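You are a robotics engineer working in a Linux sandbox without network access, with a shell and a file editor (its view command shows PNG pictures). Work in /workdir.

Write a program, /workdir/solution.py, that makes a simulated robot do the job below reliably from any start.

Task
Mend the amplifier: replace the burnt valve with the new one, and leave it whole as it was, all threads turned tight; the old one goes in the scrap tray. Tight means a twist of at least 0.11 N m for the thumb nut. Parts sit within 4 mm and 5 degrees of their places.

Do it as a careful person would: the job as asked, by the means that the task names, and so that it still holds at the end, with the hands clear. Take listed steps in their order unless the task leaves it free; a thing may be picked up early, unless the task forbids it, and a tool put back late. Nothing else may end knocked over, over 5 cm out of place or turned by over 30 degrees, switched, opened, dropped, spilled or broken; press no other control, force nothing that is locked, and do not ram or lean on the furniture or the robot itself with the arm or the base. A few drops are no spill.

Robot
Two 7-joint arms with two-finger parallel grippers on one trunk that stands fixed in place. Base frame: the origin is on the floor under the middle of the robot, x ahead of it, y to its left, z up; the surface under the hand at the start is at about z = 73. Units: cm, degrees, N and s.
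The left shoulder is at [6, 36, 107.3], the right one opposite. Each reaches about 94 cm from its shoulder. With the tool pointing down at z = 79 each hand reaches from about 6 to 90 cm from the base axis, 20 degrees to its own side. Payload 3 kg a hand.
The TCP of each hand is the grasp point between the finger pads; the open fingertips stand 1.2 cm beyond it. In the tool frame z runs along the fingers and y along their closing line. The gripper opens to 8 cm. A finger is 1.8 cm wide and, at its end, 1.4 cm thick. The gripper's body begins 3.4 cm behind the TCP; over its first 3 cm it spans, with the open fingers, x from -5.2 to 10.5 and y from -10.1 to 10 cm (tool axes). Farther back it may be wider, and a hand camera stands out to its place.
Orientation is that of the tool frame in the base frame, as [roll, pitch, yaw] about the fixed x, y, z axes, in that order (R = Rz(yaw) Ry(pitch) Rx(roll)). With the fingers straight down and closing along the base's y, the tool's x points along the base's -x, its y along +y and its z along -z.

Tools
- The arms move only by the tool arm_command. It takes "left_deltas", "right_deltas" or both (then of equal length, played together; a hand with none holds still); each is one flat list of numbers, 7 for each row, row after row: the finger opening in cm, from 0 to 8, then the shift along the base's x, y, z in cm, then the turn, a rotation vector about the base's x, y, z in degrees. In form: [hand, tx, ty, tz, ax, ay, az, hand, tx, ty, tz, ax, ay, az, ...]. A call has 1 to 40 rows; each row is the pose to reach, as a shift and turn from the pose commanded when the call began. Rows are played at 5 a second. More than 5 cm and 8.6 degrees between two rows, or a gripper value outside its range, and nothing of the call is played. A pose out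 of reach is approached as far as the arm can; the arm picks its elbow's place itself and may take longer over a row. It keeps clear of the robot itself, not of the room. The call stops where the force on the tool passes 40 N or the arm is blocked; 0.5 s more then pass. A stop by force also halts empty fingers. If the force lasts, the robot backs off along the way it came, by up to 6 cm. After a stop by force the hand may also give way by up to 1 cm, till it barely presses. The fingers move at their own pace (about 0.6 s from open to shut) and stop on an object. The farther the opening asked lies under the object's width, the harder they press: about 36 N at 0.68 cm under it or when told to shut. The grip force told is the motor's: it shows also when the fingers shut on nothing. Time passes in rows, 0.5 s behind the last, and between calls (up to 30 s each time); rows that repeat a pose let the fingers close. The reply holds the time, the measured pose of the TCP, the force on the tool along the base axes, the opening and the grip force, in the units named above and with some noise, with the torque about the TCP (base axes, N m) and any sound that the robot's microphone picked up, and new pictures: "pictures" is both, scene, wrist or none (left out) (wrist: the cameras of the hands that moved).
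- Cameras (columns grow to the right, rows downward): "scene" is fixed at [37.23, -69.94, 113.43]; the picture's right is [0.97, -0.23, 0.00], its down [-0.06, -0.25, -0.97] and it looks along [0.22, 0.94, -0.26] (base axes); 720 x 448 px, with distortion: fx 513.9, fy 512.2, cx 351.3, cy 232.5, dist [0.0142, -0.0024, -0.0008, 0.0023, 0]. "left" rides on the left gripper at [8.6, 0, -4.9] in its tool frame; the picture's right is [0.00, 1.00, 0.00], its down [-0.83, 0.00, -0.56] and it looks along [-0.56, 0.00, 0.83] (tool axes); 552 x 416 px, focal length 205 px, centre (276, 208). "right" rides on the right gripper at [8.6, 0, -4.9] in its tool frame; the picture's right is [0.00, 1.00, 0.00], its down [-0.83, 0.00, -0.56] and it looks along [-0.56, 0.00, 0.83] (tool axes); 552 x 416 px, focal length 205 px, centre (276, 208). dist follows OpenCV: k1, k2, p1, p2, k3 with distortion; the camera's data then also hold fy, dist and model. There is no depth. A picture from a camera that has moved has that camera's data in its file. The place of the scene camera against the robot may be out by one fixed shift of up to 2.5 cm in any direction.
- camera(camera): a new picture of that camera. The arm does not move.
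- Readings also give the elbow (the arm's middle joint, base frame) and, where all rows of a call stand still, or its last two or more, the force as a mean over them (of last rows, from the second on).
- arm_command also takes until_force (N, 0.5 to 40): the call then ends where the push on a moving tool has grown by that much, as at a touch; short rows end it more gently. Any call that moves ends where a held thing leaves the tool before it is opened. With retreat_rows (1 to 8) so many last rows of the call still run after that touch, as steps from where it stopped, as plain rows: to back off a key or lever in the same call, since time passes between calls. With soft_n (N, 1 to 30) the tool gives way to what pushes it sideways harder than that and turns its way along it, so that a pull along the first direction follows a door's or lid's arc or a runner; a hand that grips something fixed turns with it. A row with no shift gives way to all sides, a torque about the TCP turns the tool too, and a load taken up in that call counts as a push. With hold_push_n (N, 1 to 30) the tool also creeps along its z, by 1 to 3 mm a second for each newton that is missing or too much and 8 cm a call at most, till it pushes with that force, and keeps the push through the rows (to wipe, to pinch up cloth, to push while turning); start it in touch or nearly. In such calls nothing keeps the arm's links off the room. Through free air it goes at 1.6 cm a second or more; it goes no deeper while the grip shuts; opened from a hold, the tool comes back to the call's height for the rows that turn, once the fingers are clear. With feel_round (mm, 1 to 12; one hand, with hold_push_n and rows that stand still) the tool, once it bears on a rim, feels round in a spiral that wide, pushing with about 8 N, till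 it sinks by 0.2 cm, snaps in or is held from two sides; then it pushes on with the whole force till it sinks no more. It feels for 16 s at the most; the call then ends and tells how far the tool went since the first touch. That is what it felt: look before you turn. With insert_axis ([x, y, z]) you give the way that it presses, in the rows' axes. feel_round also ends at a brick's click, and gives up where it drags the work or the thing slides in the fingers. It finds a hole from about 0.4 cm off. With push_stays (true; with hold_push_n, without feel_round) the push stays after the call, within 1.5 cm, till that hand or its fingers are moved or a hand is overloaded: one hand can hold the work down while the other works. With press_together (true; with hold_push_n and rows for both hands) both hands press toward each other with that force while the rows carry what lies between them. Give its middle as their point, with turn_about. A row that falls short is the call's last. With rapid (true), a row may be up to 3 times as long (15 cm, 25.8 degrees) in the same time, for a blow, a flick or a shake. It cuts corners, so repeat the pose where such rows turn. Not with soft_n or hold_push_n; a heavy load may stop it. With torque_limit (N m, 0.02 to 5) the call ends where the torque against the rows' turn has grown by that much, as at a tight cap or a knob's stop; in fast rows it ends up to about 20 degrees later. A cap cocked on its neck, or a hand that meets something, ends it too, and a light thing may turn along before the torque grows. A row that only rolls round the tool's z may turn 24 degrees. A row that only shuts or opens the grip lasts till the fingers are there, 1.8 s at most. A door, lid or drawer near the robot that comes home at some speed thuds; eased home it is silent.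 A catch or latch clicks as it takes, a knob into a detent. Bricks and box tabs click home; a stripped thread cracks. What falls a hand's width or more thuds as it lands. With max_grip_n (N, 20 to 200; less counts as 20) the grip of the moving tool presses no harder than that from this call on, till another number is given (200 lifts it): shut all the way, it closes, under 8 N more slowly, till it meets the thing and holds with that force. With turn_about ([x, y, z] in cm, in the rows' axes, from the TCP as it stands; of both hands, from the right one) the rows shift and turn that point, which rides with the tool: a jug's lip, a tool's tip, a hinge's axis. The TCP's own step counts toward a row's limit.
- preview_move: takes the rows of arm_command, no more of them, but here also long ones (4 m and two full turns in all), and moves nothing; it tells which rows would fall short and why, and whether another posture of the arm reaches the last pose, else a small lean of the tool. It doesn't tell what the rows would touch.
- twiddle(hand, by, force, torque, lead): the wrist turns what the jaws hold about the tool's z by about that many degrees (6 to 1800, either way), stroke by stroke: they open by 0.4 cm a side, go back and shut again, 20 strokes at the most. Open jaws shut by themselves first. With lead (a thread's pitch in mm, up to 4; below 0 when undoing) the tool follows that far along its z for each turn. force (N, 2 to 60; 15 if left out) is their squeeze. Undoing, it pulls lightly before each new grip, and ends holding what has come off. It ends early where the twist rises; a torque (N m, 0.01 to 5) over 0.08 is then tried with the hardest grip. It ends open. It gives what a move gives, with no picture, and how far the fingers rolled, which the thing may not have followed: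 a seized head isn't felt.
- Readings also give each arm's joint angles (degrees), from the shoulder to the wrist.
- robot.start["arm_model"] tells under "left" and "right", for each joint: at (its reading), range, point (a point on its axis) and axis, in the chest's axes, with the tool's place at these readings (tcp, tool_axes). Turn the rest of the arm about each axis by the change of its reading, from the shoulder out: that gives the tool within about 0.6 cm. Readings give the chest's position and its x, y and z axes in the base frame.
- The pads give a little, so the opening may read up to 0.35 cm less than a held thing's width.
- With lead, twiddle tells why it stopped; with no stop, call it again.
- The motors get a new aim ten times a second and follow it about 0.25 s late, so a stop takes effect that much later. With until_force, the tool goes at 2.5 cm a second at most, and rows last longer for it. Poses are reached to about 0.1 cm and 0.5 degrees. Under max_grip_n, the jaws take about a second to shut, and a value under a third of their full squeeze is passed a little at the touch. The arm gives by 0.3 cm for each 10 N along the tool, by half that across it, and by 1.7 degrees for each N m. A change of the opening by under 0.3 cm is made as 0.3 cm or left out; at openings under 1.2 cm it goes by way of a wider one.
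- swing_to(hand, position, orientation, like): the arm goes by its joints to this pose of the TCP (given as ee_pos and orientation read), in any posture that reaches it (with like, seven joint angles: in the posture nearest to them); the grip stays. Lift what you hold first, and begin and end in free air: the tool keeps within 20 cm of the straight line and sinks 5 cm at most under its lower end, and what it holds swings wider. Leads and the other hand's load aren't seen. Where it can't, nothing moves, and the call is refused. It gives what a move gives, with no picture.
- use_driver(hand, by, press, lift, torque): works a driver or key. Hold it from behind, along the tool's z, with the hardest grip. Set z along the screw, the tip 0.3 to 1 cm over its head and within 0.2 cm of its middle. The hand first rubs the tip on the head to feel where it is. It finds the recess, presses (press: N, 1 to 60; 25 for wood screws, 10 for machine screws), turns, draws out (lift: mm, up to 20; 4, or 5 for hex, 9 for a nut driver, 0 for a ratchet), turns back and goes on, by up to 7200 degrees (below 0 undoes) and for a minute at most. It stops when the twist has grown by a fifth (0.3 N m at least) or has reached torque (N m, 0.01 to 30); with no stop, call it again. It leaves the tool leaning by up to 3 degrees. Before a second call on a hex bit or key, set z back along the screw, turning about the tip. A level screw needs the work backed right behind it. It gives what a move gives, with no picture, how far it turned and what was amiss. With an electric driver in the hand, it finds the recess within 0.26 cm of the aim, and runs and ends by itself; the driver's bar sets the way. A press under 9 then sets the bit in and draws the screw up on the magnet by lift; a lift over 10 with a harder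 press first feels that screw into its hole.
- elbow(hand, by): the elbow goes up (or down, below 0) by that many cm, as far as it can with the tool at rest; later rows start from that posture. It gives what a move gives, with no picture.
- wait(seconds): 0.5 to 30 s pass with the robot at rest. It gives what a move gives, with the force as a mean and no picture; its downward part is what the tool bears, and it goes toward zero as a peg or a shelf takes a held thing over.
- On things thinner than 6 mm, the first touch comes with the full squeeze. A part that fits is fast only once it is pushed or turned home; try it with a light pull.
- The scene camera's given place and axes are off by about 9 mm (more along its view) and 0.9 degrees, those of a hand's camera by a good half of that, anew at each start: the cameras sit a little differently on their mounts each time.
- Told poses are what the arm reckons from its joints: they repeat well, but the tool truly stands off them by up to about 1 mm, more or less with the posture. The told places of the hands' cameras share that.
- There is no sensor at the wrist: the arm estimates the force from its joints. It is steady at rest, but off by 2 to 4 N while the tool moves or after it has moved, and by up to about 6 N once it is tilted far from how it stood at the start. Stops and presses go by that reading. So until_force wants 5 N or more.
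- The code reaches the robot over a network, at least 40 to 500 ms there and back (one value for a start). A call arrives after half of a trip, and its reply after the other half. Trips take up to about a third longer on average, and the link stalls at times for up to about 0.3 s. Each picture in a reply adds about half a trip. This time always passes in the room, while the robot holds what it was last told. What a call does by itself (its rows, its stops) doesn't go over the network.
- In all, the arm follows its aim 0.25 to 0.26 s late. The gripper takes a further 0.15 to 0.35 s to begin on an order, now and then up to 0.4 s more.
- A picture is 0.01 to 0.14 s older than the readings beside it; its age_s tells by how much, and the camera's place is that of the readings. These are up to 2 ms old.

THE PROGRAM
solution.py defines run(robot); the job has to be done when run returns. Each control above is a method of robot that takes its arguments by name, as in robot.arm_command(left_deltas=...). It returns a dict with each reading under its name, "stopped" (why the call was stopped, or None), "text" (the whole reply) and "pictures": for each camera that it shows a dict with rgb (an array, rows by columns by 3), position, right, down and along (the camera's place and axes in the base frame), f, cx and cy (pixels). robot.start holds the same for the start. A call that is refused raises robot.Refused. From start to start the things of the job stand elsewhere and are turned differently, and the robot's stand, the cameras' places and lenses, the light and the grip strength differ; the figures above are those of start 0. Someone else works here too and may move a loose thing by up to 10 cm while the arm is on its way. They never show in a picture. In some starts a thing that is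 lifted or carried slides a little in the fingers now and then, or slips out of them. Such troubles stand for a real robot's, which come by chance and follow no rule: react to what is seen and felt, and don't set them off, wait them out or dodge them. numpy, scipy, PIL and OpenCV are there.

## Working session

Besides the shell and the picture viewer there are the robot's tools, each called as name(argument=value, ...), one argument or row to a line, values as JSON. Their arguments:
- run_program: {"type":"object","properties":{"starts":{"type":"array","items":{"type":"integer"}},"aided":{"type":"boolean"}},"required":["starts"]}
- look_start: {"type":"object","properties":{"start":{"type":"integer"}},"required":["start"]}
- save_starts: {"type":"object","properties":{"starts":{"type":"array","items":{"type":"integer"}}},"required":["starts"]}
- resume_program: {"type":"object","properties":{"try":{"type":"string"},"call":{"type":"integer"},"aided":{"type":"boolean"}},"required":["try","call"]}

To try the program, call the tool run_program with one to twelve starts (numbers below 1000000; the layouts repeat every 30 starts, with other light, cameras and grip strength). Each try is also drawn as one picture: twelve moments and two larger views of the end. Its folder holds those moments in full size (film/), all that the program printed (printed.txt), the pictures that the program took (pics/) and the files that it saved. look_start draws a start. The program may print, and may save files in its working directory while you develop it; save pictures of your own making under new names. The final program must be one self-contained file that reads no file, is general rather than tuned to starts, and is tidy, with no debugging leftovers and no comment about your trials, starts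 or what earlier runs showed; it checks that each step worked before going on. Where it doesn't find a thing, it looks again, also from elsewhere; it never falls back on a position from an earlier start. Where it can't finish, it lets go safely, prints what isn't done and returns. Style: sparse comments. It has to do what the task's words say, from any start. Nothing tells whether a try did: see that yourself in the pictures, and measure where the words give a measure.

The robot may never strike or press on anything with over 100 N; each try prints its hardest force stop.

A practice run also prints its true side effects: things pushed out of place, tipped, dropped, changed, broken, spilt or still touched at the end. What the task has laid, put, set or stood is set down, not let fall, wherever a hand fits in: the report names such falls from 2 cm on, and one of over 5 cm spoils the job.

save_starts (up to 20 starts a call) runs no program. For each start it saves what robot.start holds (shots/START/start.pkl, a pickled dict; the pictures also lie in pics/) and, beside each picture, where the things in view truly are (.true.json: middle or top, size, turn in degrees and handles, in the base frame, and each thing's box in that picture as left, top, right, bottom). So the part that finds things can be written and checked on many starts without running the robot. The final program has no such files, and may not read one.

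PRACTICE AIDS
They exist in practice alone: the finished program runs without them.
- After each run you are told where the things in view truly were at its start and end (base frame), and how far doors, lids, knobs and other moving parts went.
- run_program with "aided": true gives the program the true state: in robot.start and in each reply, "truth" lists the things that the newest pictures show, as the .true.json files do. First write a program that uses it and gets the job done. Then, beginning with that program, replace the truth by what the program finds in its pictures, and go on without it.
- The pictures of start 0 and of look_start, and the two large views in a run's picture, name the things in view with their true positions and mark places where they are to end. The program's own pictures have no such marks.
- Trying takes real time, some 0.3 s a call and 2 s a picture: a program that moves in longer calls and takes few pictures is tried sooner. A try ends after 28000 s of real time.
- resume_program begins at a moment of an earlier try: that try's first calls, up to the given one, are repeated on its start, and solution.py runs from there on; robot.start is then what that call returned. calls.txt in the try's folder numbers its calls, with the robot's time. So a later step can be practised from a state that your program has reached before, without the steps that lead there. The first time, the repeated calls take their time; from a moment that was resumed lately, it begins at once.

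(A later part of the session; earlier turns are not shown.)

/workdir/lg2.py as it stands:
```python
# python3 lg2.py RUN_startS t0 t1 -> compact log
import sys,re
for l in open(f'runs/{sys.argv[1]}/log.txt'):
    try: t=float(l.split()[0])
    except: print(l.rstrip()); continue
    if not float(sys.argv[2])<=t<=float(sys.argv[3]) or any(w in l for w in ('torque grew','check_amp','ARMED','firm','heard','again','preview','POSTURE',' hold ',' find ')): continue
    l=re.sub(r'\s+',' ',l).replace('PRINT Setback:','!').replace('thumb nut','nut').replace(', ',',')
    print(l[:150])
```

```bash
cd /workdir; sed -n 1,380p src/job.py
```

```text
# The job

TRIES, BACK = 20, 15.5
LOOKOUTS = ((-14, -10), (-14, 14), (4, -24), (4, 24), (-10, -42), (-10, 44), (16, -10), (16, 12), (-28, -16), (-28, 16),
            (14, -36), (14, 38))
FALL_LOOKOUTS = ((0, 14), (4, 42), (-16, 20), (-12, -12), (8, -18))
MEETING = np.array([45, 0, 102.0])
BASE_GRIP, SIDEWAYS = MEETING - 4.4 * UP, spin(X, 90) @ upright(90)
PROBES = np.vstack([np.zeros(3), circle(0.25, 0, n=4), circle(0.5, 0, n=8)])


class Job:
    def __init__(self, robot):
        self.robot = robot
        self.left, self.right = Arm(robot, "left"), Arm(robot, "right")
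        self.nuts = [Part("thumb nut", ANY_NUT, NUT_BODY, self.left if y > 0 else self.right, (x, y, 0, PLATE),
                          (-13.8 + x, 2.55 * y), sure=0.85) for x, y, _ in sorted(STUDS, key=lambda stud: -stud[1])]
        self.cage = Part("valve cage", CAGE, CAGE_BODY, self.left, (0, 0, -90, 79.2), (-1, 29),
                         (-90, -45, 0, 45), sure=0.55, lookout=106)
        self.damper = Part("valve damper", DAMPER, DAMPER_BODY, self.left, (0, -1.7, -90, 86.5), (-14, 32),
                           (0, -90), sure=0.7)
        self.burnt = Part("burnt valve", BURNT, VALVE_BODY, self.right, parking=(-17, -14))
        self.valve = Part("new valve", VALVE, VALVE_BODY, self.right, parking=(-17, -14))
        self.tray = Part("scrap tray", TRAY, None, self.right, parking=(6, -20))
        self.socket, self.decoys = None, []

    def steps(self):
        return [("find the amplifier with the left hand", self.calibrate, self.left),
                ("find the amplifier with the right hand", self.calibrate, self.right),
                *[("take a thumb nut off", self.take_off, nut) for nut in self.nuts[::-1]],
                ("take the cage off", self.take_off, self.cage),
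                ("take the damper off", self.take_off, self.damper),
                ("put the burnt valve in the scrap tray", self.scrap, self.burnt),
                ("plug the new valve in", self.plug_in, self.valve),
                ("put the damper back", self.put_back, self.damper),
                ("put the cage back", self.put_back, self.cage),
                *[("turn a thumb nut tight", self.screw_on, nut) for nut in self.nuts]]

    def attempt(self, step, *what):
        for tried in range(TRIES):
            try:
                if tried:
                    self.settle()
                if self.cage.astray and step not in (self.finish, self.let_go):
                    self.stand_cage()
                step(*what)
                return True
            except (Setback, self.robot.Refused) as trouble:
                print(f"Setback: {trouble}")
        return False

    def settle(self):
        """Let things come to rest, and get both hands empty and clear."""
        reply = self.robot.wait(seconds=3)
        for arm in (self.left, self.right):
            arm.read(reply, anew=True)
            if not arm.load:
                arm.release(min(8.0, max(arm.opening, arm.gap + 1.0)))
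                arm.rise()
        for arm in (self.right, self.left):
            if arm.load:
                self.put_aside(arm)

    def finish(self):
        self.settle()
        self.left.rest()
        self.right.rest()

    def let_go(self):
        """Set down whatever a hand still holds, right where it is."""
        for arm in (self.left, self.right):
            if load := arm.load:
                arm.touch(BENCH + 1.3)
                arm.release(load.grasp.opening)
        self.finish()

    def other(self, arm):
        return self.right if arm is self.left else self.left

    def use(self, arm):
        self.other(arm).rest()
        if arm.contorted() and not arm.load:
            arm.rest()
        return arm

    # Finding things

    def rough_amp(self, arm):
        for y in (9, -8, 26):
            self.use(arm).travel(np.array([52, y, 110.0]), upright(0), 8.0)
            place, alike = search(arm.look(), WHOLE_AMP, [62, 5, 0], 35, 0.8, np.arange(-24, 25, 4.0))
            if alike > 0.65:
                return place
        raise Setback("the amplifier is not to be seen")

    def calibrate(self, arm):
        """Work out the amplifier's place and the camera's mounting from the nuts, seen from several sides."""
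        amp = self.rough_amp(arm)
        middle = amp.at(0, 6 * arm.sign, 98)
        poses = [(amp.at(-14, y * arm.sign, 106), upright(0)) for y in (26, 10)]
        sights = []
        for pos, rot in poses + [(middle, arm.facing(middle, roll)) for roll in (95, 20, -55, -130)]:
            self.use(arm).travel(pos, rot, 8.0)
            view = arm.look()
            sights += [(view, stud, pixel) for stud in STUDS
                       if (pixel := nut_pixel(view, amp.at(*stud[:2], 90.2))) is not None]

        def misses(n):
            out = [0.6 * (n[:6] - arm.mount), [5 * (n[9] - 90.2)]]
            for view, stud, pixel in sights:
                view.remount(n[:6])
                out.append(view.project(Place(n[6:8], n[8]).at(*stud[:2], n[9])) - pixel)
            return np.concatenate(out)

        solved = least_squares(misses, [*arm.mount, *amp.xy, amp.yaw, 90.2], loss="soft_l1", f_scale=0.4)
        if len(sights) < 9 or np.median(np.abs(solved.fun[7:])) > 0.5:
            raise Setback("the thumb nuts were not seen well enough")
        arm.mount, arm.amp = solved.x[:6], Place(solved.x[6:8], solved.x[8])

    def check_amp(self, arm):
        """Look whether the amplifier has moved, and follow it; gives the view."""
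        amp = arm.amp
        self.use(arm).travel(amp.at(0, 0, 97), upright(amp.yaw), 8.0)
        view = arm.look()
        marks = stud_marks(self.nuts, self.cage.fitted)
        place, alike = search(view, marks, amp.at(), 1.0, 0.15, amp.yaw + np.arange(-3, 3.1))
        if alike < 0.45:
            rough, _ = search(view, CAGED_AMP if self.cage.fitted else OPEN_AMP, amp.at(), 13, 0.6,
                              amp.yaw + np.arange(-45, 46, 3.0))
            place, alike = search(view, marks, rough.at(), 2.0, 0.15, rough.yaw + np.arange(-6, 6.1))
        if alike < 0.35:
            raise Setback("the amplifier's studs are not to be seen")
        if differ(amp.pose(), place.pose(), 0.3, 1.5):
            for each in (self.left, self.right):
                each.amp = Place.of(place.pose() @ inv(amp.pose()) @ each.amp.pose())
            return self.check_amp(arm)
        return view

    def blocks(self, arm, part):
        """The tall things that the hand has to clear while it handles a part."""
        amp = arm.amp
        blocks = [Block(amp, (-5.7, 10.8), (-12.6, 12.6), CHASSIS), Block(amp, (-7.5, -5), (-12.6, 12.6), 77.6),
                  Block(amp, (-4, 4), (-10, 10), PLATE), Block(amp, (4, 10), (-9.5, 9.5), 87)]
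        blocks += [Block(Place(amp.at(*nut.seat[:2])), (-half, half), (-half, half), 90.2)
                   for nut in self.nuts for half in [1.0 if nut.fitted else 0.3]]
        if self.cage.fitted:
            blocks.append(Block(amp, (-0.6, 0.6), (-4.5, 4.5), 91.9))
        elif part is not self.cage and self.cage.berth:
            blocks.append(Block(self.cage.berth, (-10, 10), (-4, 4), 85.7))
        return blocks

    def surroundings(self, arm, views, part, seen):
        """The blocks and all that the views show on the bench besides the part; what stands at its back may be tall."""
        but = carry(seen.pose, part.body) if seen else None
        return self.blocks(arm, part) + [Clutter(views, but),
                                         TallClutter(views, but, lambda cells: arm.amp.local(cells)[:, 0] > BACK)]

    def in_the_way(self, arm, views, part, seen):
        """The surroundings of a part that is to be picked up, with the scrap tray in its true shape."""
        tray = max(filter(None, (TRAY.spot(view, seen.pos, 14) for view in views[:3])), key=SHARE, default=None)
        if tray and seen.floor == TRAY_FLOOR:
            return self.blocks(arm, part) + tray_walls(tray.place, 9)
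        return self.surroundings(arm, views, part, seen) + ([tray_block(tray.place)] if tray else [])

    def spot(self, arm, view, part, centre, radius):
        """The best sighting of a part on any of the surfaces it may rest on, or None."""
        others = [arm.amp.at(*nut.seat[:2], 89.8) if nut.fitted else nut.near for nut in self.nuts if nut is not part]
        studs = carry(arm.amp.pose(), around(STUDS, grid([0], [0], range(80, 91))))

        def on(floor):
            def allowed(centres):
                x, y, _ = arm.amp.local(centres).T
                on_plate, on_amp = (abs(x) < 4) & (abs(y) < 10), (abs(x - 2.55) < 8.3) & (abs(y) < 12.6)
                ok = {BENCH: ~on_amp, CHASSIS: on_amp & ~(on_plate & self.cage.fitted)}.get(floor, on_plate)
                if part not in self.nuts:
                    return ok & (x < BACK + 2)
                ok &= (x < BACK) | (view.shows("bench", centres[:, None] + circle(2, 0, n=8)).mean(1) > 0.45)
                return (ok & ~view.in_line(centres, others + self.decoys, 1.6)
                        & ~view.in_line(centres, studs if floor < PLATE else (), 0.8))
            return allowed

        floors = [BENCH] + [CHASSIS] * (part in self.nuts) + ([part.seat[3]] if part.seat else [])
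        sightings = (part.spot(view, centre, radius, floor, on(floor)) for floor in floors)
        seen = max(filter(None, sightings), key=SHARE, default=None)
        if seen and seen.floor == BENCH and part is not self.tray and (tray := TRAY.spot(view, seen.pos, 7)):
            if tray_block(tray.place).distance(seen.pos[None]) < -0.5:
                return part.spot(view, seen.pos, 1.5, TRAY_FLOOR) or seen
        return seen

    def arm_for(self, part, place):
        arms = [part.arm] + [self.other(part.arm)] * (part is not self.tray)
        return self.use(min(arms, key=lambda arm: max(arm.strain(place, arm.facing(place, -30)), 0.35)))

    def close_in(self, part, place):
        """Look at a place and follow a sighting till it lies below; gives the arm, its views and the sighting."""
        earlier = far = None
        for _ in range(3):
            arm = self.arm_for(part, place)
            arm.hover(place, max(part.lookout, 102 if arm.amp.local(place)[0] > 11 else 0))
            view = arm.look()
            seen = self.spot(arm, view, part, place, 2.5)
            if not seen or seen.share < part.sure:
                if part in self.nuts and far and far.share >= part.sure:  # glare can hide a nut from above
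                    return arm, [earlier, view], far
                seen = max(filter(None, (seen, self.spot(arm, view, part, place, 24))), key=SHARE, default=None)
            if not seen:
                break
            if apart(seen.pos, place) < 6:
                return arm, [view], seen
            earlier, far, place = view, seen, seen.pos
        return None

    def find(self, part):
        """Look round till a part is seen for sure, or else take the best of the doubtful sightings."""
        amp, doubtful = part.arm.amp, []
        first = amp.at(*part.seat[:2]) if part.fitted else amp.at(*part.parking) if part.near is None else part.near
        for place in [first] + sorted((amp.at(*xy) for xy in LOOKOUTS), key=lambda place: apart(place, first)):
            found = self.close_in(part, place)
            if found and found[2].share >= part.sure:
                break
            doubtful += [found[2]] if found else []
        else:
            found = doubtful and self.close_in(part, max(doubtful, key=SHARE).pos)
        if not found:
            self.decoys, part.astray = [], True
            raise Setback(f"the {part.name} is not to be found")
        part.near, part.yaw = found[2].pos, found[2].place.yaw
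        if part in self.nuts and norm(part.near - amp.at(*part.seat[:2], 89.9)) < 0.8:
            part.fitted = True
            raise Setback("a thumb nut is on its stud after all")
        return found

    def find_fallen_cage(self):
        """Look from three sides at one place after another, and then at the cage itself."""
        cage, amp = self.cage, self.cage.arm.amp
        places = [amp.at() if cage.near is None else cage.near, *(amp.at(*xy) for xy in FALL_LOOKOUTS)]
        for _ in range(len(places) + 2):
            place = places.pop(0)
            arm, views = self.arm_for(cage, place), []
            for roll in (-120, 80, -20):
                arm.hover(place, cage.lookout, arm.facing(place, roll))
                views.append(arm.look())
            seen = cage_anyhow(views, place, 24, cage.yaw)
            if seen.share > 0.7 and apart(seen.pos, place) < 10:
                cage.near, cage.yaw = seen.pos, seen.place.yaw
                return arm, views, seen
            places = [seen.pos, *places] if seen.share > 0.6 else [*places, place]
        raise Setback("the valve cage is not to be found")

    # Picking up and laying down

    def inspect(self, arm, views, rough, obstacles):
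        """Look at a nut from more sides to make sure of it and to tell which way up it rests."""
        def above(grasp):
            return frame(8 * UP) @ rough.hand_pose(grasp)

        self.decoys.append(rough.pos)
        sides = arm.ranked(NUT.grasps, above, obstacles)
        for looks in range(1, 5):
            side, pose = sides[0], above(sides[0])
            sides = [other for other in sides if differ(other.pose, side.pose, 3, 55)]
            while clearance(obstacles, carry(pose, hand(side.opening))) < 0.2:
                pose = frame(UP) @ pose
            arm.travel(*split(pose), side.opening)
            views.append(arm.look())
            seen = triangulate(views, rough)
            clear = [view for view in views if shows_nut(view, seen.pos)]
            if looks > 1 and len(clear) > 1:
                self.decoys.pop()
                return resting_nut(clear, seen)
        raise Setback("what looked like a thumb nut is not one, or has moved")

    def plan_grasp(self, part, arm, views, seen):
        """The best grasp that there is room and reach for, and the sighting that it belongs to."""
        if part in self.nuts:
            seen = self.inspect(arm, views, seen, self.in_the_way(arm, views, part, seen))
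        obstacles = self.in_the_way(arm, views, part, seen) if seen.floor < CHASSIS - 1 or part in self.nuts else []
        low = carry(seen.pose, part.body)[:, 2].max() < 81.8
        worth_trying = 0 if low and len(part.tried) > 1 else 12
        for grasp in arm.ranked(seen.look.grasps, seen.hand_pose, obstacles, part.tried)[:worth_trying]:
            pose = seen.hand_pose(grasp)
            if clearance(obstacles, carry(pose, hand(grasp.opening))) > -0.3 and arm.reaches(*split(pose)):
                part.tried.append(pose)
                if not grasp.weak:
                    return seen, grasp
                self.slide_clear(part, arm, seen, grasp, obstacles)
                break
        else:
            if low:
                part.tried = []
                self.drag_clear(part, arm, seen, obstacles)
        raise Setback(f"the {part.name} lay where no hand could grasp it")

    def escapes(self, part, arm, seen, obstacles):
        """Shifts along the bench, each with what it costs to bring a part there and to grasp it."""
        footprint = carry(seen.pose, part.body) * [1, 1, 0] + BENCH * UP
        grasps = sorted(seen.look.grasps, key=attrgetter("cost"))[:30]
        for shift in np.vstack([circle(far, 0, n=12) for far in (2, 4, 8, 12)]):
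            if (seen.pos + shift)[0] > 39:
                effort = min(arm.effort(grasp, frame(shift) @ seen.hand_pose(grasp), obstacles) for grasp in grasps)
                yield effort + 0.02 * norm(shift) + crowding(obstacles, footprint, shift), shift

    def slide_clear(self, part, arm, seen, grasp, obstacles):
        """Pinch a valve that only the fingertips reach, and slide it to where it can be grasped."""
        (pos, rot), skew = split(seen.hand_pose(grasp)), wrap(heading(grasp.pose[:, 1]) - 90, 180)
        ways = []
        for turn in (0, -15, 15, -30, 30):
            turned = frame(pos, spin(UP, skew + turn)) @ frame(-pos) @ seen.place.pose()
            fingers = carry(frame(pos, spin(UP, turn) @ rot), hand(grasp.width))
            for cost, shift in self.escapes(part, arm, seen._replace(place=Place.of(turned)), obstacles):
                blocked = clearance(obstacles, around(np.outer(np.linspace(0, 1, 8), shift), fingers)) < 0
                ways.append((cost + 0.004 * abs(turn) + 5 * blocked, turn, shift))
        _, turn, shift = min(ways, key=itemgetter(0))
        self.close_on(arm, part, seen, grasp)
        arm.load = None
        arm.move(arm.aim + shift / 12, spin(UP, turn) @ arm.aim_rot, step=0.1, until_force=30)
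        arm.move(level(pos + shift, arm.aim[2]), step=0.4, until_force=30)
        arm.release(grasp.opening)
        part.near, part.tried = seen.pos + shift, []

    def drag_clear(self, part, arm, seen, obstacles):
        """Press on a part with shut fingers and draw it to where it can be grasped."""
        body = carry(seen.pose, part.body)
        top = level((body.min(0) + body.max(0)) / 2, body[:, 2].max() + 1.2)
        _, shift = min(self.escapes(part, arm, seen, obstacles), key=itemgetter(0))

        def awkward(pose):
            points, (pos, rot) = carry(pose, hand(0)), split(pose)
            room = min(clearance(obstacles, points), 0.6)
            return 10 * crowding(obstacles, points, shift) + arm.strain(pos, rot) + apart(pos, top) - 3 * room

        sides = grid((0, -0.5, 0.5), (0, -0.5, 0.5, -1, 1), [0])
        pos, rot = split(min((frame(top, upright(yaw)) @ frame(side) for side in sides for yaw in range(0, 360, 30)),
                             key=awkward))
        self.use(arm).travel(pos + 2.5 * UP, rot, 0.1)
        if abs((arm.touch(top[2] - 0.6) or 0) - top[2]) < 0.4:
            arm.go(arm.aim - 0.15 * UP)
            arm.move(arm.aim + shift, step=0.4, until_force=20)
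            part.near = seen.pos + shift
        arm.go(arm.aim + 2 * UP)

    def close_on(self, arm, part, seen, grasp):
        """Come up to a part, looking twice more on the way, and grip it."""
        pos, rot = split(seen.hand_pose(grasp))
        back = 3.5 * way_out(rot)
        self.use(arm).travel(pos + back + 3.5 * UP, rot, grasp.opening)
        if closer := seen.again(arm.look()):
            pos, rot = split(closer.hand_pose(grasp))
            arm.go(pos + back, rot, 2.0)
        if not closer or not closer.again(arm.look()):
            raise Setback(f"the {part.name} is no longer where it was seen")
        arm.trim()
        arm.reach(pos - level(pos + back, arm.aim[2]))
        arm.grip(Load(part, seen.look, grasp))

    def pick(self, part, found, aside=False):
        """Take a part that has been found; tells whether its own arm now holds it the way it is fitted."""
        arm = found[0]
        seen, grasp = self.plan_grasp(part, *found)
        load, ready = Load(part, seen.look, grasp), arm is part.arm and grasp.handy and not aside
        berth = (seen.place if seen.floor == BENCH else part.berth) if ready else self.free_place(arm, load, seen)
        self.close_on(arm, part, seen, grasp)
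        part.fitted, part.berth, part.tried = False, berth, []
        arm.go(arm.aim + 2.5 * UP, step=0.7)
        return ready

    def fetch(self, part):
        """Get a part into its own arm's fingers the way it is fitted, laying it out anew where that is needed."""
        for _ in range(6):
            found = self.find(part)
            if self.pick(part, found):
                return found[0]
            self.put_aside(found[0])
        raise Setback(f"the {part.name} could not be laid out for a good grasp")

    def convey(self, arm, pos, rot):
        """Carry the load to a pose, no higher than the things on the way demand."""
        self.use(arm)
```

```bash
cd /workdir; sed -n 380,760p src/job.py
```

```text
        self.use(arm)
        rows = [(None, arm.aim, arm.aim_rot)] + arm.path(pos, rot, 2.0)
        swept = np.vstack([carry(frame(level(at, 0), turn), arm.body()) for _, at, turn in rows])
        blocks = self.blocks(arm, arm.load.part) + [
            Block(arm.amp, (-200, 200), (-200, 200), 76.3 if apart(pos, arm.aim) < 30 else 82),
            Block(arm.amp, (BACK + 3, 200), (-200, 200), 95)]
        over = max(pos[2], arm.aim[2], *(block.top + 0.8 - swept[near, 2].min() for block in blocks
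                                         if (near := block.distance(swept * [1, 1, 0]) < 1.0).any()))
        for goal, turn in ((level(arm.aim, over), arm.aim_rot), (level(pos, over), rot), (pos, rot)):
            if differ(frame(goal, turn), frame(arm.aim, arm.aim_rot), 0.05, 0.2):
                arm.go(goal, turn)

    def via_side(self, arm, rot):
        """Take a nut up or down beside the amplifier, where it would fall far from the bench's edges."""
        self.convey(arm, arm.amp.at(2.6, 22.5 * arm.sign, 78.8), rot)

    def check_hold(self, arm, view):
        """See whether the load has slid in the fingers, and follow it; tells whether it has."""
        load = arm.load
        seen = load.look.held(view, arm.pose @ load.pose)
        slid = seen is not None and differ(seen, arm.pose @ load.pose, *load.look.slack)
        if slid:
            load.pose = inv(arm.pose) @ seen
        return slid

    def free_place(self, arm, load, seen=None):
        """The bare stretch of bench nearest to a part's parking place where it can be laid and taken again."""
        part = load.part
        tipping = [grasp for grasp in load.look.grasps if load.grasp.cost and not (grasp.cost or grasp.handy)]
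        for xy in (part.parking, *LOOKOUTS[:4]):
            wish = arm.amp.at(*xy, BENCH)
            self.use(arm).hover(wish, part.lookout)
            obstacles = self.surroundings(arm, [arm.look()], part, seen)
            span = np.arange(-15, 15.1, 1.5)
            options = [(0.05 * apart(centre, wish) + 0.02 * k, Place(centre, yaw))
                       for centre in wish + grid(span, span, [0]) for k, yaw in enumerate(part.yaws)
                       if centre[0] > 39 and apart(centre, part.arm.shoulder) < 72]
            least, best = 1.8, None
            for cost, place in sorted(options, key=lambda option: option[0]):
                if cost > least:
                    break
                pose = load.laid_at(place)
                pos, rot = load.hand_for(pose)
                cost += arm.strain(pos, rot) + 0.2 * sum(not differ(place.pose(), old, 3, 30) for old in part.laid)
                if cost > least or clearance(obstacles, carry(pose, part.body) * [1, 1, 0] + BENCH * UP) < 2.8:
                    continue
                cost += min((part.arm.effort(grasp, place.pose(BENCH) @ grasp.pose, obstacles) + 0.7
                             for grasp in tipping), default=part.arm.strain(place.at(), upright(place.yaw)))
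                if cost < least and clearance(obstacles, carry(frame(pos, rot), HAND)) > 0.6 and arm.reaches(pos, rot):
                    least, best = cost, place
            if best:
                part.laid.append(best.pose())
                return best
        raise Setback(f"there is no room to lay the {part.name} down")

    def put_aside(self, arm):
        part = arm.load.part
        if arm is self.left and arm.load.look is STANDING_VALVE:
            arm = self.pass_to_right()
        load = arm.load
        berth = part.berth or self.free_place(arm, load)
        part.berth = berth if part is self.cage else None
        pos, rot = load.hand_for(load.laid_at(berth))
        if part in self.nuts and arm.aim[2] > PLATE:
            self.via_side(arm, arm.aim_rot)
        self.convey(arm, pos + 4.5 * UP, rot)
        touched = arm.touch(pos[2] - 0.8, step=0.3)
        if touched is not None and touched > pos[2] + 1.2:
            part.berth = Place(berth.xy + [-2, 3], berth.yaw) if part is self.cage else None
            raise Setback(f"the {part.name} met something on its way down")
        arm.release(load.grasp.opening)
        part.berth, part.near, part.yaw = berth, berth.at(z=BENCH + 1), berth.yaw
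        arm.go(arm.aim + 4 * way_out(rot), step=1.2)

    def stand_cage(self):
        """Find the cage after a mishap and, if it has tumbled, stand it on the bench."""
        cage = self.cage
        found = arm, _, seen = self.find_fallen_cage()
        cage.fitted = seen.floor != BENCH
        if seen.look is not CAGE:
            self.pick(cage, found, aside=True)
            arm.go(level(arm.aim, max(arm.aim[2], 88)), step=1.0)
            self.check_hold(arm, arm.look())
            self.put_aside(arm)
        elif not cage.fitted:
            cage.berth = seen.place
        cage.astray = False

    # Stripping and rebuilding

    def take_off(self, part):
        arm = part.arm
        if part.fitted and part in self.nuts:
            part.berth = self.free_place(arm, Load(part, NUT))
            self.unscrew(part)
        else:
            if part.fitted:
                self.check_amp(arm)
            found = arm, _, seen = self.find(part)
            if seen.floor == BENCH and seen.share >= part.sure:
                part.fitted = False
                return
            self.pick(part, found, aside=True)
        self.put_aside(arm)

    def unscrew(self, nut):
        arm, load = nut.arm, Load(nut, NUT)
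        self.check_amp(arm)
        axis = arm.amp.at(*nut.seat[:2])
        arm.travel(level(axis, 92), arm.stroke_start(1, axis), 2.8)
        nut.fitted, nut.near = False, level(axis, PLATE + 1)
        arm.trim()
        arm.reach_down(90.3)
        arm.strokes(11, 1, axis)
        arm.release(2.8)
        arm.go(arm.aim, upright(nut.berth.yaw))
        arm.grip(load)
        if arm.touch(arm.aim[2] + 1.5, 8.0, 0.3) is not None:
            arm.release(2.8)
            raise Setback("a thumb nut is still on its thread")

    def put_back(self, part):
        """Lower the damper or the cage on to its seat, probing round where it stands on something."""
        view = self.check_amp(part.arm)
        if part.fitted and part.at_home(self.find(part)[2]):
            return
        if part is self.cage and not part.fitted and not self.damper.at_home(self.damper.home().again(view)):
            self.put_back(self.damper)
        arm, home = self.fetch(part), part.home()
        pos, rot = arm.load.hand_for(home.pose)
        self.convey(arm, level(pos, 91 + pos[2] - home.floor), rot)
        self.check_hold(arm, arm.look())
        pos, rot = arm.load.hand_for(home.pose)
        arm.go(level(pos, arm.aim[2]), rot)
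        arm.trim()
        for offset in PROBES:
            arm.go(level(pos + offset, arm.aim[2]))
            touched = arm.touch(pos[2] - 0.7, step=0.4)
            if touched is None or touched < pos[2] + 0.3:
                break
            arm.go(level(arm.aim, touched + 0.7))
        if touched is None or touched > pos[2] + 0.3:
            raise Setback(f"the {part.name} did not find its seat")
        arm.release(arm.load.grasp.opening)
        part.fitted, part.yaw = True, home.place.yaw
        arm.go(arm.aim + 7 * UP, step=1.5)
        if not part.at_home(home.again(arm.look())):
            part.astray = True
            raise Setback(f"the {part.name} does not sit in its place")

    def screw_on(self, nut):
        arm = nut.arm
        self.check_amp(arm)
        axis = arm.amp.at(*nut.seat[:2])
        if nut.fitted:
            arm.travel(level(axis, 92), arm.stroke_start(-1, axis), 2.8)
            arm.reach_down(90.72)
        else:
            axis = self.set_on_stud(self.fetch(nut), axis)
        arm.strokes(9, -1, axis)
        tight = arm.tighten(axis)
        nut.fitted = arm.gap > 1.6
        arm.release(2.8)
        if not nut.fitted:
            raise Setback("a thumb nut is not on its stud")
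        arm.go(level(axis, 92.4), step=1.5)
        arm.release(0.0)
        if all((arm.touch(91.3, step=0.2) or 0) > 91.7 for _ in range(2)):
            self.take_off(nut)
            raise Setback("a thumb nut has not run down its stud")
        arm.rise()
        if not tight:
            raise Setback("a thumb nut does not feel tight")

    def set_on_stud(self, arm, axis):
        """Set the held nut on its stud; gives the stud's place as seen from close by."""
        nut = arm.load.part
        rot = arm.aim_rot if arm.strain(axis, arm.aim_rot) < 0.3 else arm.facing(axis, -30)
        if arm.aim[2] < PLATE:
            self.via_side(arm, rot)
        self.convey(arm, level(axis, 92.9), rot)
        view = arm.look()
        if self.check_hold(arm, view):
            raise Setback("a thumb nut has slid in the fingers")
        place, _ = search(view, stud_marks([nut], True), arm.amp.at(), 0.5, 0.1, [arm.amp.yaw])
        found, share = fit(view, lambda n: [level(n, 0) + STUD_END], place.at(*nut.seat[:2])[:2], np.ones(2), ["olive"])
        if share > 0.6 and 0.1 < apart(found, axis) < 0.7:
            axis = level(found, 0)
        arm.go(level(axis, 92))
        arm.trim()
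        touched = arm.touch(90.45, step=0.15)
        if touched is not None and touched > 91.05:
            arm.play([(arm.opening, arm.aim, arm.aim_rot)] * 3, hold_push_n=8, feel_round=3)
            touched = arm.pos[2]
        if touched is None or touched > 91.05:
            raise Setback("a thumb nut did not find its stud")
        arm.release(2.8)
        nut.fitted, nut.near = True, level(axis, PLATE + 1)
        arm.go(level(axis, 90.72))
        arm.go(arm.aim, arm.stroke_start(-1, axis))
        return axis

    # The valves

    def pass_to_right(self):
        """Hand a valve from the left hand, which holds it from above, to the right, which takes its base."""
        top, side = self.left, self.right
        part = top.load.part
        self.use(top).travel(MEETING, upright(0))
        side.opening = 5.0
        side.go(BASE_GRIP - 12 * Y, SIDEWAYS)
        try:
            side.go(BASE_GRIP - 5 * Y, step=2.0)
            if side.move(BASE_GRIP, step=0.5, until_force=8):
                raise Setback(f"the right hand met the {part.name} too early")
            side.grip(Load(part, part.look))
            top.peel_off()
            top.go(MEETING + 7 * UP, step=1.5)
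            top.rest()
        finally:
            self.part_hands()
        return side

    def pass_to_left(self):
        top, side = self.left, self.right
        side.travel(BASE_GRIP - 12 * Y, upright(90))
        side.go(BASE_GRIP - 6 * Y, SIDEWAYS)
        side.go(BASE_GRIP)
        try:
            top.travel(MEETING + 7 * UP, upright(0), 4.6)
            top.go(MEETING + 3.8 * UP)
            top.reach_down(MEETING[2])
            top.grip(Load(side.load.part, STANDING_VALVE))
            side.release(4.6)
        finally:
            if not top.load:
                top.go(MEETING + 7 * UP, step=1.5)
                top.rest()
            self.part_hands()
        side.rest()

    def part_hands(self):
        self.right.go(BASE_GRIP - 9 * Y, step=1.5)
        self.right.go(BASE_GRIP - 28 * Y, upright(90))

    def socket_taken(self):
        """Look whether a valve stands in the burnt one's socket, which is first told by that valve's milky cap."""
        view, amp = self.check_amp(self.left), self.left.amp
        if self.socket is None:
            caps = {y: view.sample(view.rgb.mean(2), view.project(amp.at(0, y, 87.5) + VALVE_CAP)) for y in SOCKETS}
            milky = [y for y, cap in caps.items() if np.ptp(np.percentile(cap, (10, 90))) < 0.3 * np.median(cap)]
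            if len(milky) != 1:
                raise Setback("the burnt valve cannot be told from the sound one")
            self.socket = milky[0]
        return view.shows("black", amp.at(0, self.socket) + VALVE_FOOT).mean() > 0.55

    def unplug(self, burnt):
        arm = self.left
        arm.travel(arm.amp.at(0, self.socket, 90), upright(arm.amp.yaw - 90), 4.4)
        arm.trim()
        arm.reach_down(85.55)
        arm.grip(Load(burnt, STANDING_VALVE))
        if arm.move(level(arm.aim, 88), step=0.3):
            arm.release(4.4)
            raise Setback("the burnt valve does not come out")
        arm.rise()

    def scrap(self, burnt):
        if self.socket_taken():
            self.unplug(burnt)
            self.pass_to_right()
        elif self.scrapped():
            return
        else:
            self.fetch(burnt)
        arm, _, tray = self.find(self.tray)
        obstacles, opening = tray_walls(tray.place, 0.3) + self.blocks(arm, burnt), arm.load.grasp.width + 0.8

        def laid(way):
            flip, skew, roll, dx, dy, lift = way
            return tray.place.pose(75 + lift) @ frame([dx, dy, 0], spin(UP, flip + skew) @ spin(X, roll) @ LYING)

        def merit(way):
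            pos, rot = arm.load.hand_for(laid(way))
            room = clearance(obstacles, carry(frame(pos, rot), hand(opening)))
            return min(room, 0.6) - np.abs(way) @ [0, 0.004, 0.008, 0.05, 0.02, 0.2] - arm.strain(pos, rot)

        ways = product((0, 180), (0, -10, 10), (0, -10, 10), (0, -1, 1), (0, -0.5, 0.5), (0, 0.6, 1.2))
        pose = laid(max(ways, key=merit))
        pos, rot = arm.load.hand_for(pose)
        arm.travel(pos + 4.5 * UP, rot)
        if not tray.again(arm.look().cut_off(carry(arm.pose @ arm.load.pose, burnt.body))):
            raise Setback("the scrap tray is no longer where it was seen")
        touched = arm.touch(pos[2] - 0.3, step=0.3)
        if touched is not None and touched > pos[2] + 1.0:
            raise Setback("the burnt valve met the tray's rim")
        arm.release(opening)
        burnt.near = pose[:3, 3]
        arm.go(pos + 5 * UP, step=1.2)
        if not self.scrapped():
            raise Setback("the burnt valve is not seen in the tray")

    def scrapped(self):
        _, (view,), tray = self.find(self.tray)
        yaws = tray.place.yaw + np.add.outer((0, 180), np.arange(-40, 41, 10)).ravel()
        return search(view, BURNT.marks[:2], level(tray.pos, 75), 2, 0.5, yaws)[1] > 0.68

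    def plug_in(self, valve):
        arm, taken = self.left, self.socket_taken()
        axis, rot = arm.amp.at(0, self.socket), upright(arm.amp.yaw - 90)
        if not taken:
            self.fetch(valve)
            self.pass_to_left()
            arm.travel(level(axis, 89), rot)
            arm.trim()
            self.find_socket(arm, axis)
            arm.release(4.4)
            valve.near = axis
            arm.go(level(axis, arm.aim[2]))
        else:
            arm.travel(level(axis, 90), rot, 4.4)
        arm.reach_down(85.7)
        arm.grip(Load(valve, STANDING_VALVE))
        self.press_home(arm, axis)

    def press_home(self, arm, axis):
        """Push the held valve down till it snaps in, let go, and feel where its top stands."""
        load, arm.load, arm.sounds = arm.load, None, ""
        for force in (25, 36):
            if "snap" not in arm.sounds:
                arm.move(level(arm.aim, 83.7), step=0.15, until_force=force)
                arm.go(level(arm.aim, 85.6))
        arm.peel_off()
        arm.go(level(axis, 91), step=1.5)
        arm.release(0.0)
        if arm.gap > 2:
            arm.load = load
            raise Setback("the new valve came out again with the fingers")
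        top = arm.touch(88.2, step=0.2)
        if top is not None and "snap" not in arm.sounds.rpartition("pop")[2]:
            arm.move(level(axis, 87), step=0.15, until_force=36)
        arm.go(level(axis, 91))
        if top is None or top > 89 and "snap" not in arm.sounds.rpartition("pop")[2]:
            raise Setback("the new valve has not snapped home")

    def find_socket(self, arm, axis):
        """Probe with the held valve till its spigot drops into the socket."""
        heights = []
        for offset in PROBES:
            arm.go(level(axis + offset, arm.aim[2]))
            heights.append(arm.touch(85.0))
            if heights[-1] is None:
                raise Setback("the new valve did not meet its socket")
            if heights[-1] < max(86.2, max(heights) - 0.6):
                return
            arm.go(level(arm.aim, heights[-1] + 1.4))
            if heights[-1] > heights[0] + 0.6:
                arm.go(level(axis, arm.aim[2]))
                arm.touch(85.0)
                return
        raise Setback("the new valve did not find its socket")


def run(robot):
    job = Job(robot)
    steps = job.steps()
    while steps and job.attempt(*steps[0][1:]):
        del steps[0]
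    clear = job.attempt(job.finish) or job.attempt(job.let_go)
    undone = [name for name, *_ in steps] + ["get the hands empty and clear"] * (not clear)
    print("Not done: " + "; ".join(undone) if undone else "The amplifier is mended.")
```

```bash
cd /workdir; for s in 25 55; do python3 lg2.py 053_start$s 0 200 | head -30; echo; done; cat runs/053_start85/log.txt | cut -c1-220 | sed -n 1,70p; ls runs/053_start85 runs/053_start85/pics | head -60; cat src/dev.py
```

```text
 0 c0 STEP 0 right 
 5 c3 #1 rough_amp [-2.88,-0.35] -0.6 alike 0.85 
 19 c15 mount [-0.66,-4.27,-8.48,-0.1,-0.11,0.01] amp [58.6,3.98,0.06] [58.6,4.0,85.5] 
 19 c15 STEP 1 new valve 
 58 c28 grip right new valve 2.57 38.5 [60.14,-12.66,76.18] ([0.0,0.0,3.1],'z',[-0.0,-0.0,-1.0],'turn',0) 
 69 c31 slid new valve [60.11,-24.73,76.12] [-0.98,0.21,0.0] [60.15,-24.7,74.55] 
 69 c31 ! the new valve lay where no hand could grasp it 
 93 c45 grip right new valve 3.09 37.8 [59.76,-26.75,74.53] handy 
 104 c50 SIDEWAYS [-7.9,13.7,31.7,142.2,108.3,73.9,-157.9] [0.0,-0.0,-1.0] 
 110 c52 STEP 2 
 114 c54 NUTS [(-90.0,89.5),(-90.0,89.5),(-90.0,89.5),(-90.0,89.5)] 
 129 c59 stop right [59.84,-26.88,74.53] touch 
 142 c64 swing right 
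 142 c64 END cpu 23 

 0 c0 STEP 0 right 
 5 c3 #1 rough_amp [-2.4,-0.19] 0.0 alike 0.86 
 24 c15 mount [0.04,-4.84,-9.35,-0.45,0.88,0.05] amp [58.62,4.01,-0.03] [58.6,4.0,85.5] 
 24 c15 STEP 1 new valve 
 67 c27 grip right new valve 2.53 40.2 [60.07,-12.53,76.24] ([0.0,0.0,3.1],'z',[0.0,-0.0,-1.0],'turn',0) 
 69 c28 stop right [60.18,-13.0,77.02] the held thing left the tool; the commanded pose is now the measured o 
 78 c30 slid new valve [60.16,-24.63,76.91] [-1.0,0.03,-0.01] [60.1,-24.63,74.55] 
 78 c30 ! the new valve lay where no hand could grasp it 
 94 c36 swing right 
 113 c46 grip right new valve 3.08 39.8 [60.15,-26.82,74.55] handy 
 126 c51 SIDEWAYS [2.6,12.3,21.0,142.4,109.4,76.2,-157.0] [0.0,0.0,-1.0] 
 132 c53 STEP 2 
 136 c55 NUTS [(-90.0,89.5),(-90.0,89.5),(-90.0,89.5),(-90.0,89.5)] 
 153 c60 stop right [60.24,-26.9,74.54] touch 
 165 c65 swing right 
 165 c65 END cpu 23 

     0 c0 STEP 0 right
     5 c3   #1 rough_amp [-3.2, -1.09] -0.6 alike 0.87
    23 c15   mount [0.14, -4.05, -8.38, -0.32, -0.13, -0.06] amp [58.63, 3.97, -0.02] [58.6, 4.0, 85.5]
    23 c15 STEP 1 new valve
    32 c19   #9 find right VALVE [60.17, -12.72, 74.55] yaw 128.6 share 0.61 | err [0.07, -0.02] z 74.5 yaw -153.0 tilt 92
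    32 c20    preview every row is in reach ['every row is in reach', 'pictures', 'stopped', 'text', 'truth']
    58 c23   #10 again VALVE [60.06, -12.6, 74.55] yaw 127.0 share 0.52 | err [-0.04, 0.1] z 74.5 yaw -153.0 tilt 92
    60 c25   #11 again VALVE [60.1, -12.61, 74.55] yaw 126.9 share 0.53 | err [-0.0, 0.09] z 74.5 yaw -153.0 tilt 92
    66 c28   grip right new valve 2.57 40.0 [60.05, -12.64, 76.21] ([0.0, 0.0, 3.1], 'z', [0.0, 0.0, -1.0], 'turn', 0)
    72 c30    stop right [60.19, -16.02, 77.04] the held thing left the tool; the commanded pose is now the measured o
    74 c31   slid new valve [60.17, -16.02, 77.05] [-0.97, 0.22, -0.01] [60.17, -24.72, 74.55]
    74 c31 PRINT Setback: the new valve lay where no hand could grasp it
    89 c39   #13 find right VALVE [60.22, -16.21, 74.55] yaw 75.1 share 0.62 | err [0.12, 0.09] z 74.5 yaw 156.0 tilt 92
    89 c40    preview every row is in reach 
    93 c44   #14 berth [41.6, -10.0] 45.0
    99 c47   #15 again VALVE [60.25, -15.96, 74.55] yaw 76.8 share 0.47 | err [0.15, 0.34] z 74.5 yaw 156.0 tilt 92
   101 c49   #16 again VALVE [60.24, -16.06, 74.55] yaw 77.6 share 0.51 | err [0.14, 0.24] z 74.5 yaw 156.0 tilt 92
   108 c52   grip right new valve 2.77 38.9 [60.57, -15.1, 75.03] ([0.9, -0.1, 2.2], 'z', [-0.15, 0.14, -0.98], 'turn', 0)
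   120 c57    stop right [42.43, -9.45, 75.03] touch
   128 c62   #17 find right VALVE [41.47, -10.82, 74.55] yaw 15.1 share 0.63 | err [0.17, -0.02] z 74.6 yaw -70.0 tilt 92
   134 c66   #18 again VALVE [41.57, -10.77, 74.55] yaw 15.0 share 0.61 | err [0.27, 0.03] z 74.6 yaw -70.0 tilt 92
   136 c68   #19 again VALVE [41.64, -10.79, 74.55] yaw 15.0 share 0.54 | err [0.34, 0.01] z 74.6 yaw -70.0 tilt 92
   142 c71   grip right new valve 3.07 39.6 [39.5, -11.2, 74.53] handy
   156 c76    POSTURE right True [45.0, 0.0, 98.0] [12.9, 11.8, 10.6, 142.5, 110.4, 78.3, -157.0]
   156 c76 SIDEWAYS [12.9, 11.8, 10.6, 142.5, 110.4, 78.3, -157.0] [0.0, 0.0, -1.0]
   161 c78 STEP 2
   165 c80   #20 check_amp [0.02, 0.04] 0.3 alike 0.76
   165 c80   NUTS [(-90.0, 89.5), (-90.0, 89.5), (-90.0, 89.5), (-90.0, 89.5)]
   182 c85    stop right [39.51, -11.34, 74.52] touch
   190 c89 END cpu 26
runs/053_start85:
calls.txt
film
film.png
log.txt
meta.jsonl
pics
printed.txt
solution.py
state.jsonl

runs/053_start85/pics:
000_left.json
000_left.png
000_right.json
000_right.png
000_scene.json
000_scene.png
004_right.json
004_right.png
006_right.json
006_right.png
009_right.json
009_right.png
011_right.json
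011_right.png
014_right.json
014_right.png
016_right.json
016_right.png
019_right.json
019_right.png
022_right.json
022_right.png
024_right.json
024_right.png
030_right.json
030_right.png
032_right.json
032_right.png
048_right.json
048_right.png
051_right.json
051_right.png
054_right.json
054_right.png
060_right.json
060_right.png
063_right.json
063_right.png
080_right.json
080_right.png
084_right.json
084_right.png
087_right.json
087_right.png
102_right.json
102_right.png


# ---- development logging ----
import json, time, traceback, builtins, pickle, sys
LOG = open('log.txt', 'w'); META = open('meta.jsonl', 'w')
class D: t = 0.0; n = 0; truth = []; calls = 0; job = None; pv = 0; step = -1
def log(*a): builtins.print(f'{D.t:6.0f} c{D.calls}', *a, file=LOG, flush=True)
def print(*a): log('PRINT', *a); builtins.print(f'{D.t:.0f}', *a)
def r1(x, k=2): return np.round(np.array(x, float), k).tolist()
def tru(name, p):
    name = {'new valve': 'valve'}.get(name, name)
    T = [t for t in D.truth if t['name'] == name and 'centre' in t]
    return min(T, key=lambda t: norm(np.array(t['centre']) - p)) if T else None
class Spy:
    def __init__(s, robot):
        s.r = robot; s.start = dict(robot.start); s.Refused = robot.Refused
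        if 'STATES' in globals():
            P = dict(rgb=np.zeros((8, 8, 3), np.uint8), position=np.zeros(3), right=X, down=Y, along=UP); s.start['pictures'] = dict(left=P, right=P)
    def __getattr__(s, name):
        def call(**k):
            D.calls += 1
            try: r = getattr(s.r, name)(**k)
            except s.Refused as e: log('REFUSED', name, str(e)[:200]); raise
            D.t = r.get('time_s', D.t)
            side = k.get('hand') or ('left' if 'left_deltas' in k else 'right')
            heard = [l for l in r['text'].split('\n') if l.startswith('heard')]
            if heard: log('  ', heard)
            D.grip = r.get(side + '_gripper_force')
            if r.get('stopped'): log('   stop', side, r.get(side + '_ee_pos'), r['stopped'][r['stopped'].find(':') + 2:][:70].replace('the force on the tool changed by as much as was asked; the commanded p', 'touch'))
            if name == 'twiddle': log('   twiddle', r['text'][r['text'].find('fingers rolled'):].replace('\n', '; ')[:150], r[side + '_ee_pos'])
            if name == 'preview_move' and (D.pv < 2 or 'every row' not in r['text']): D.pv += 1; log('   preview', r['text'][:130].replace('\n', '; '), sorted(r) if D.pv == 1 else '')
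            if name in ('swing_to',): log('   swing', k['hand'])
            if name == 'camera':
                D.n += 1; D.truth = r.get('truth', [])
                A = getattr(D.job, k['camera'], None)
                if A:
                    f = sys._getframe(1); tag = []
                    while f and len(tag) < 3:
                        if f.f_code.co_name not in ('look', 'w', 'call'): tag.append(f.f_code.co_name)
                        f = f.f_back
                    builtins.print(json.dumps(dict(n=D.n, call=D.calls, tag='<'.join(tag), side=A.side, pos=A.pos.tolist(), rot=A.rot.tolist(), gap=A.gap, q=A.joints, mount=A.mount.tolist(),
                        amp=A.amp and [*A.amp.xy, A.amp.yaw], load=A.load and A.load.part.name, lpose=A.load and A.load.pose.tolist(), fitted=[p.fitted for p in D.job.nuts + [D.job.cage]], truth=D.truth)), file=META, flush=True)
            return r
        return call
def wrap_fn(cls, name, after=None, before=None):
    old = getattr(cls, name)
    def w(self, *a, **k):
        try: before and before(self, *a, **k)
        except Exception as e: log('LOGBUG', name, repr(e))
        out = old(self, *a, **k)
        try: after and after(self, out, *a, **k)
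        except Exception as e: log('LOGBUG', name, repr(e))
        return out
    setattr(cls, name, w)
def lname(look): return next((k for k, v in globals().items() if v is look), '?')
def said(name, seen):
    if not seen: return 'none'
    t = tru(name, seen.pos)
    s = f'{lname(seen.look)} {r1(seen.pos)} yaw {seen.place.yaw:.1f} share {seen.share:.2f}'
    return s + (f" | err {r1(seen.pos[:2] - t['centre'][:2])} z {t['centre'][2]} yaw {t['yaw']} tilt {t['tilt']}" if t else '')
NAMES = dict(CAGE='valve cage', DAMPER='valve damper', TRAY='scrap tray', VALVE='valve', BURNT='burnt valve')
def parts(j): return j.nuts + [j.cage, j.damper, j.burnt, j.valve, j.tray]
def pl(p): return p and [*map(float, p.xy), p.yaw]
def state(j):
    S = dict(call=D.calls, t=D.t, step=D.step, socket=j.socket, arms=[[A.mount.tolist(), pl(A.amp), A.opening] for A in (j.left, j.right)],
             parts=[[p.fitted, None if p.near is None else list(map(float, p.near)), pl(p.berth), float(p.yaw), p.astray] for p in parts(j)])
    with open('state.jsonl', 'a') as f: f.write(json.dumps(S) + '\n')
def restore(j, S):
    P = lambda x: x and Place(x, x[2])
    j.socket = S['socket']; D.step = S['step'] - 1
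    for A, (m, a, o) in zip((j.left, j.right), S['arms']): A.mount, A.amp, A.opening = np.array(m), P(a), o
    for p, (f, n, b, y, *a) in zip(parts(j), S['parts']): p.fitted, p.near, p.berth, p.yaw, p.astray = f, n and np.array(n), P(b), y, a[0] if a else p is j.cage and 'ASTRAY' in globals()
    steps = j.steps()[S['step']:]; j.steps = lambda: steps
def at_step(j, step, *w):
    D.step += 1; log('STEP', D.step, *[getattr(x, 'name', getattr(x, 'side', '')) for x in w]); state(j)
wrap_fn(Job, 'attempt', before=at_step)
wrap_fn(Job, 'settle', after=lambda j, o: state(j))
wrap_fn(Job, 'calibrate', after=lambda j, o, A: log('  mount', r1(A.mount), 'amp', r1([*A.amp.xy, A.amp.yaw]), (tru('valve cage', 0) or {}).get('centre')))
wrap_fn(Job, 'find', after=lambda j, o, p: log(f'  #{D.n} find', o[0].side, said(p.name, o[2])))
wrap_fn(Job, 'find_fallen_cage', after=lambda j, o: log(f'  #{D.n} fallen', o[0].side, said('valve cage', o[2]), 'tilt', r1(o[2].pose[:3, 2])))
wrap_fn(Job, 'drag_clear', after=lambda j, o, p, A, *a: log('  dragged', p.name, r1(A.pos), r1(p.near)))
wrap_fn(Job, 'slide_clear', after=lambda j, o, p, A, *a: log('  slid', p.name, r1(A.pos), r1(A.rot[:, 1]), r1(p.near)))
wrap_fn(Job, 'inspect', after=lambda j, o, *a: log(f'  #{D.n} inspect', [L is o.look for L in RESTING_NUTS].index(True), said('thumb nut', o)))
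wrap_fn(Job, 'free_place', after=lambda j, o, A, l, *a: log(f'  #{D.n} berth', r1(o.xy, 1), o.yaw))
wrap_fn(Sighting, 'again', after=lambda s, o, v: log(f'  #{D.n} again', said(NAMES.get(lname(s.look), 'thumb nut'), o)))
def after_hold(j, o, A, v):
    l = A.load
    if not l or not l.look.slack: return
    t = tru(l.part.name, A.pos)
    ang = lambda P: round(float(np.degrees(np.arctan2(P[0, 2], -P[2, 2]))), 1)
    log(f'  #{D.n} hold', 'SLID' if o else '', 'pose', r1(l.pose[:3, 3]), ang(l.pose), 'now', D.held is not None and (r1((inv(A.pose) @ D.held)[:3, 3]), ang(inv(A.pose) @ D.held)),
        *(['| true', r1(A.rot.T @ (t['centre'] - A.pos)), 'tilt', t['tilt']] if t else []))
wrap_fn(TumbledCage, 'held', after=lambda s, o, v, p: (setattr(D, 'held', o), log('  swing', r1(Rotation.from_matrix((inv(p) @ o)[:3, :3]).as_rotvec(degrees=True)), 'up', r1(o[:3, 2]), r1(cage_likeness(v, o[None, :3, 3], o[None, :3, :3])))))
wrap_fn(CageLook, 'held', after=lambda s, o, v, p: setattr(D, 'held', o))
wrap_fn(Look, 'held', after=lambda s, o, v, p: setattr(D, 'held', o))
wrap_fn(Job, 'check_hold', after=after_hold)
def after_move(A, o, *a, **k):
    if not o and differ(A.pose, frame(A.aim, A.aim_rot), 0.3, 1.2): log('   resid', A.side, r1(A.pos - A.aim), r1(Rotation.from_matrix(A.rot @ A.aim_rot.T).as_rotvec(degrees=True), 1), r1(A.aim, 0), 'q', A.joints)
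wrap_fn(Arm, 'move', after=after_move)
def after_go(A, o, *a, **k):
    c = A.contorted()
    if c != getattr(A, 'was', False) and c: log('   POSTURE', A.side, c, r1(A.pos, 0), A.joints)
    A.was = c
wrap_fn(Arm, 'play', after=after_go)
wrap_fn(Arm, 'firm_stroke', after=lambda A, o, ax: log('  firm', o, 'after', round(wrap(heading(A.stroke_start(-1, ax)[:, 1]) - heading(A.rot[:, 1]) - 150) + 150), 'gap', A.gap, 'grip', D.grip))
wrap_fn(Arm, 'touch', after=lambda A, o, *a, **k: o is None and sys._getframe(2).f_code.co_name not in ('unscrew',) and log('   no touch', r1(A.pos)))
wrap_fn(Arm, 'release', before=lambda A, o: sys._getframe(2).f_code.co_name == 'grip' and log('  bad grip', A.gap))
wrap_fn(Arm, 'grip', after=lambda A, o, l: log('  grip', A.side, l.part.name, A.gap, D.grip, r1(A.pos), 'handy' if l.grasp.handy else (r1(l.grasp.pose[:3, 3], 1), 'z', r1(A.rot[:, 2]), 'turn', round(np.degrees(Rotation.from_matrix(l.grasp.turn).magnitude())))))
_search = search
def search(view, marks, *a, **k):
    out = _search(view, marks, *a, **k)
    f = sys._getframe(1).f_code.co_name
    if f in ('check_amp', 'rough_amp', 'set_on_stud'): log(f'  #{D.n}', f, r1(out[0].xy - a[0][:2]), round(out[0].yaw, 1), 'alike', round(out[1], 2))
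    return out
_fit = fit
def fit(*a, **k):
    out = _fit(*a, **k); f = sys._getframe(1)
    if f.f_code.co_name == 'set_on_stud': log('   stud fit', r1(out[0] - f.f_locals['axis'][:2]), round(out[1], 2))
    return out
_run = run
def run(robot):
    init = Job.__init__
    def new(self, r):
        D.job = self; init(self, r)
        if 'STATES' in globals():
            S = STATES[min(STATES, key=lambda t: abs(t - r.start['time_s']))]; D.calls = S['call']; D.t = r.start['time_s']; restore(self, S)
    Job.__init__ = new
    try: (globals().get('experiment') or _run)(Spy(robot))
    except Exception: log(traceback.format_exc()); builtins.print(traceback.format_exc()[-150:])
    log('END', 'cpu', round(time.process_time()))
_finish = Job.finish
def finish(self):
    if self.right.amp and D.truth: self.check_amp(self.right); log('  NUTS', [(t['yaw'], t['centre'][2]) for t in D.truth if t['name'] == 'thumb nut'])
    _finish(self)
Job.finish = finish
```

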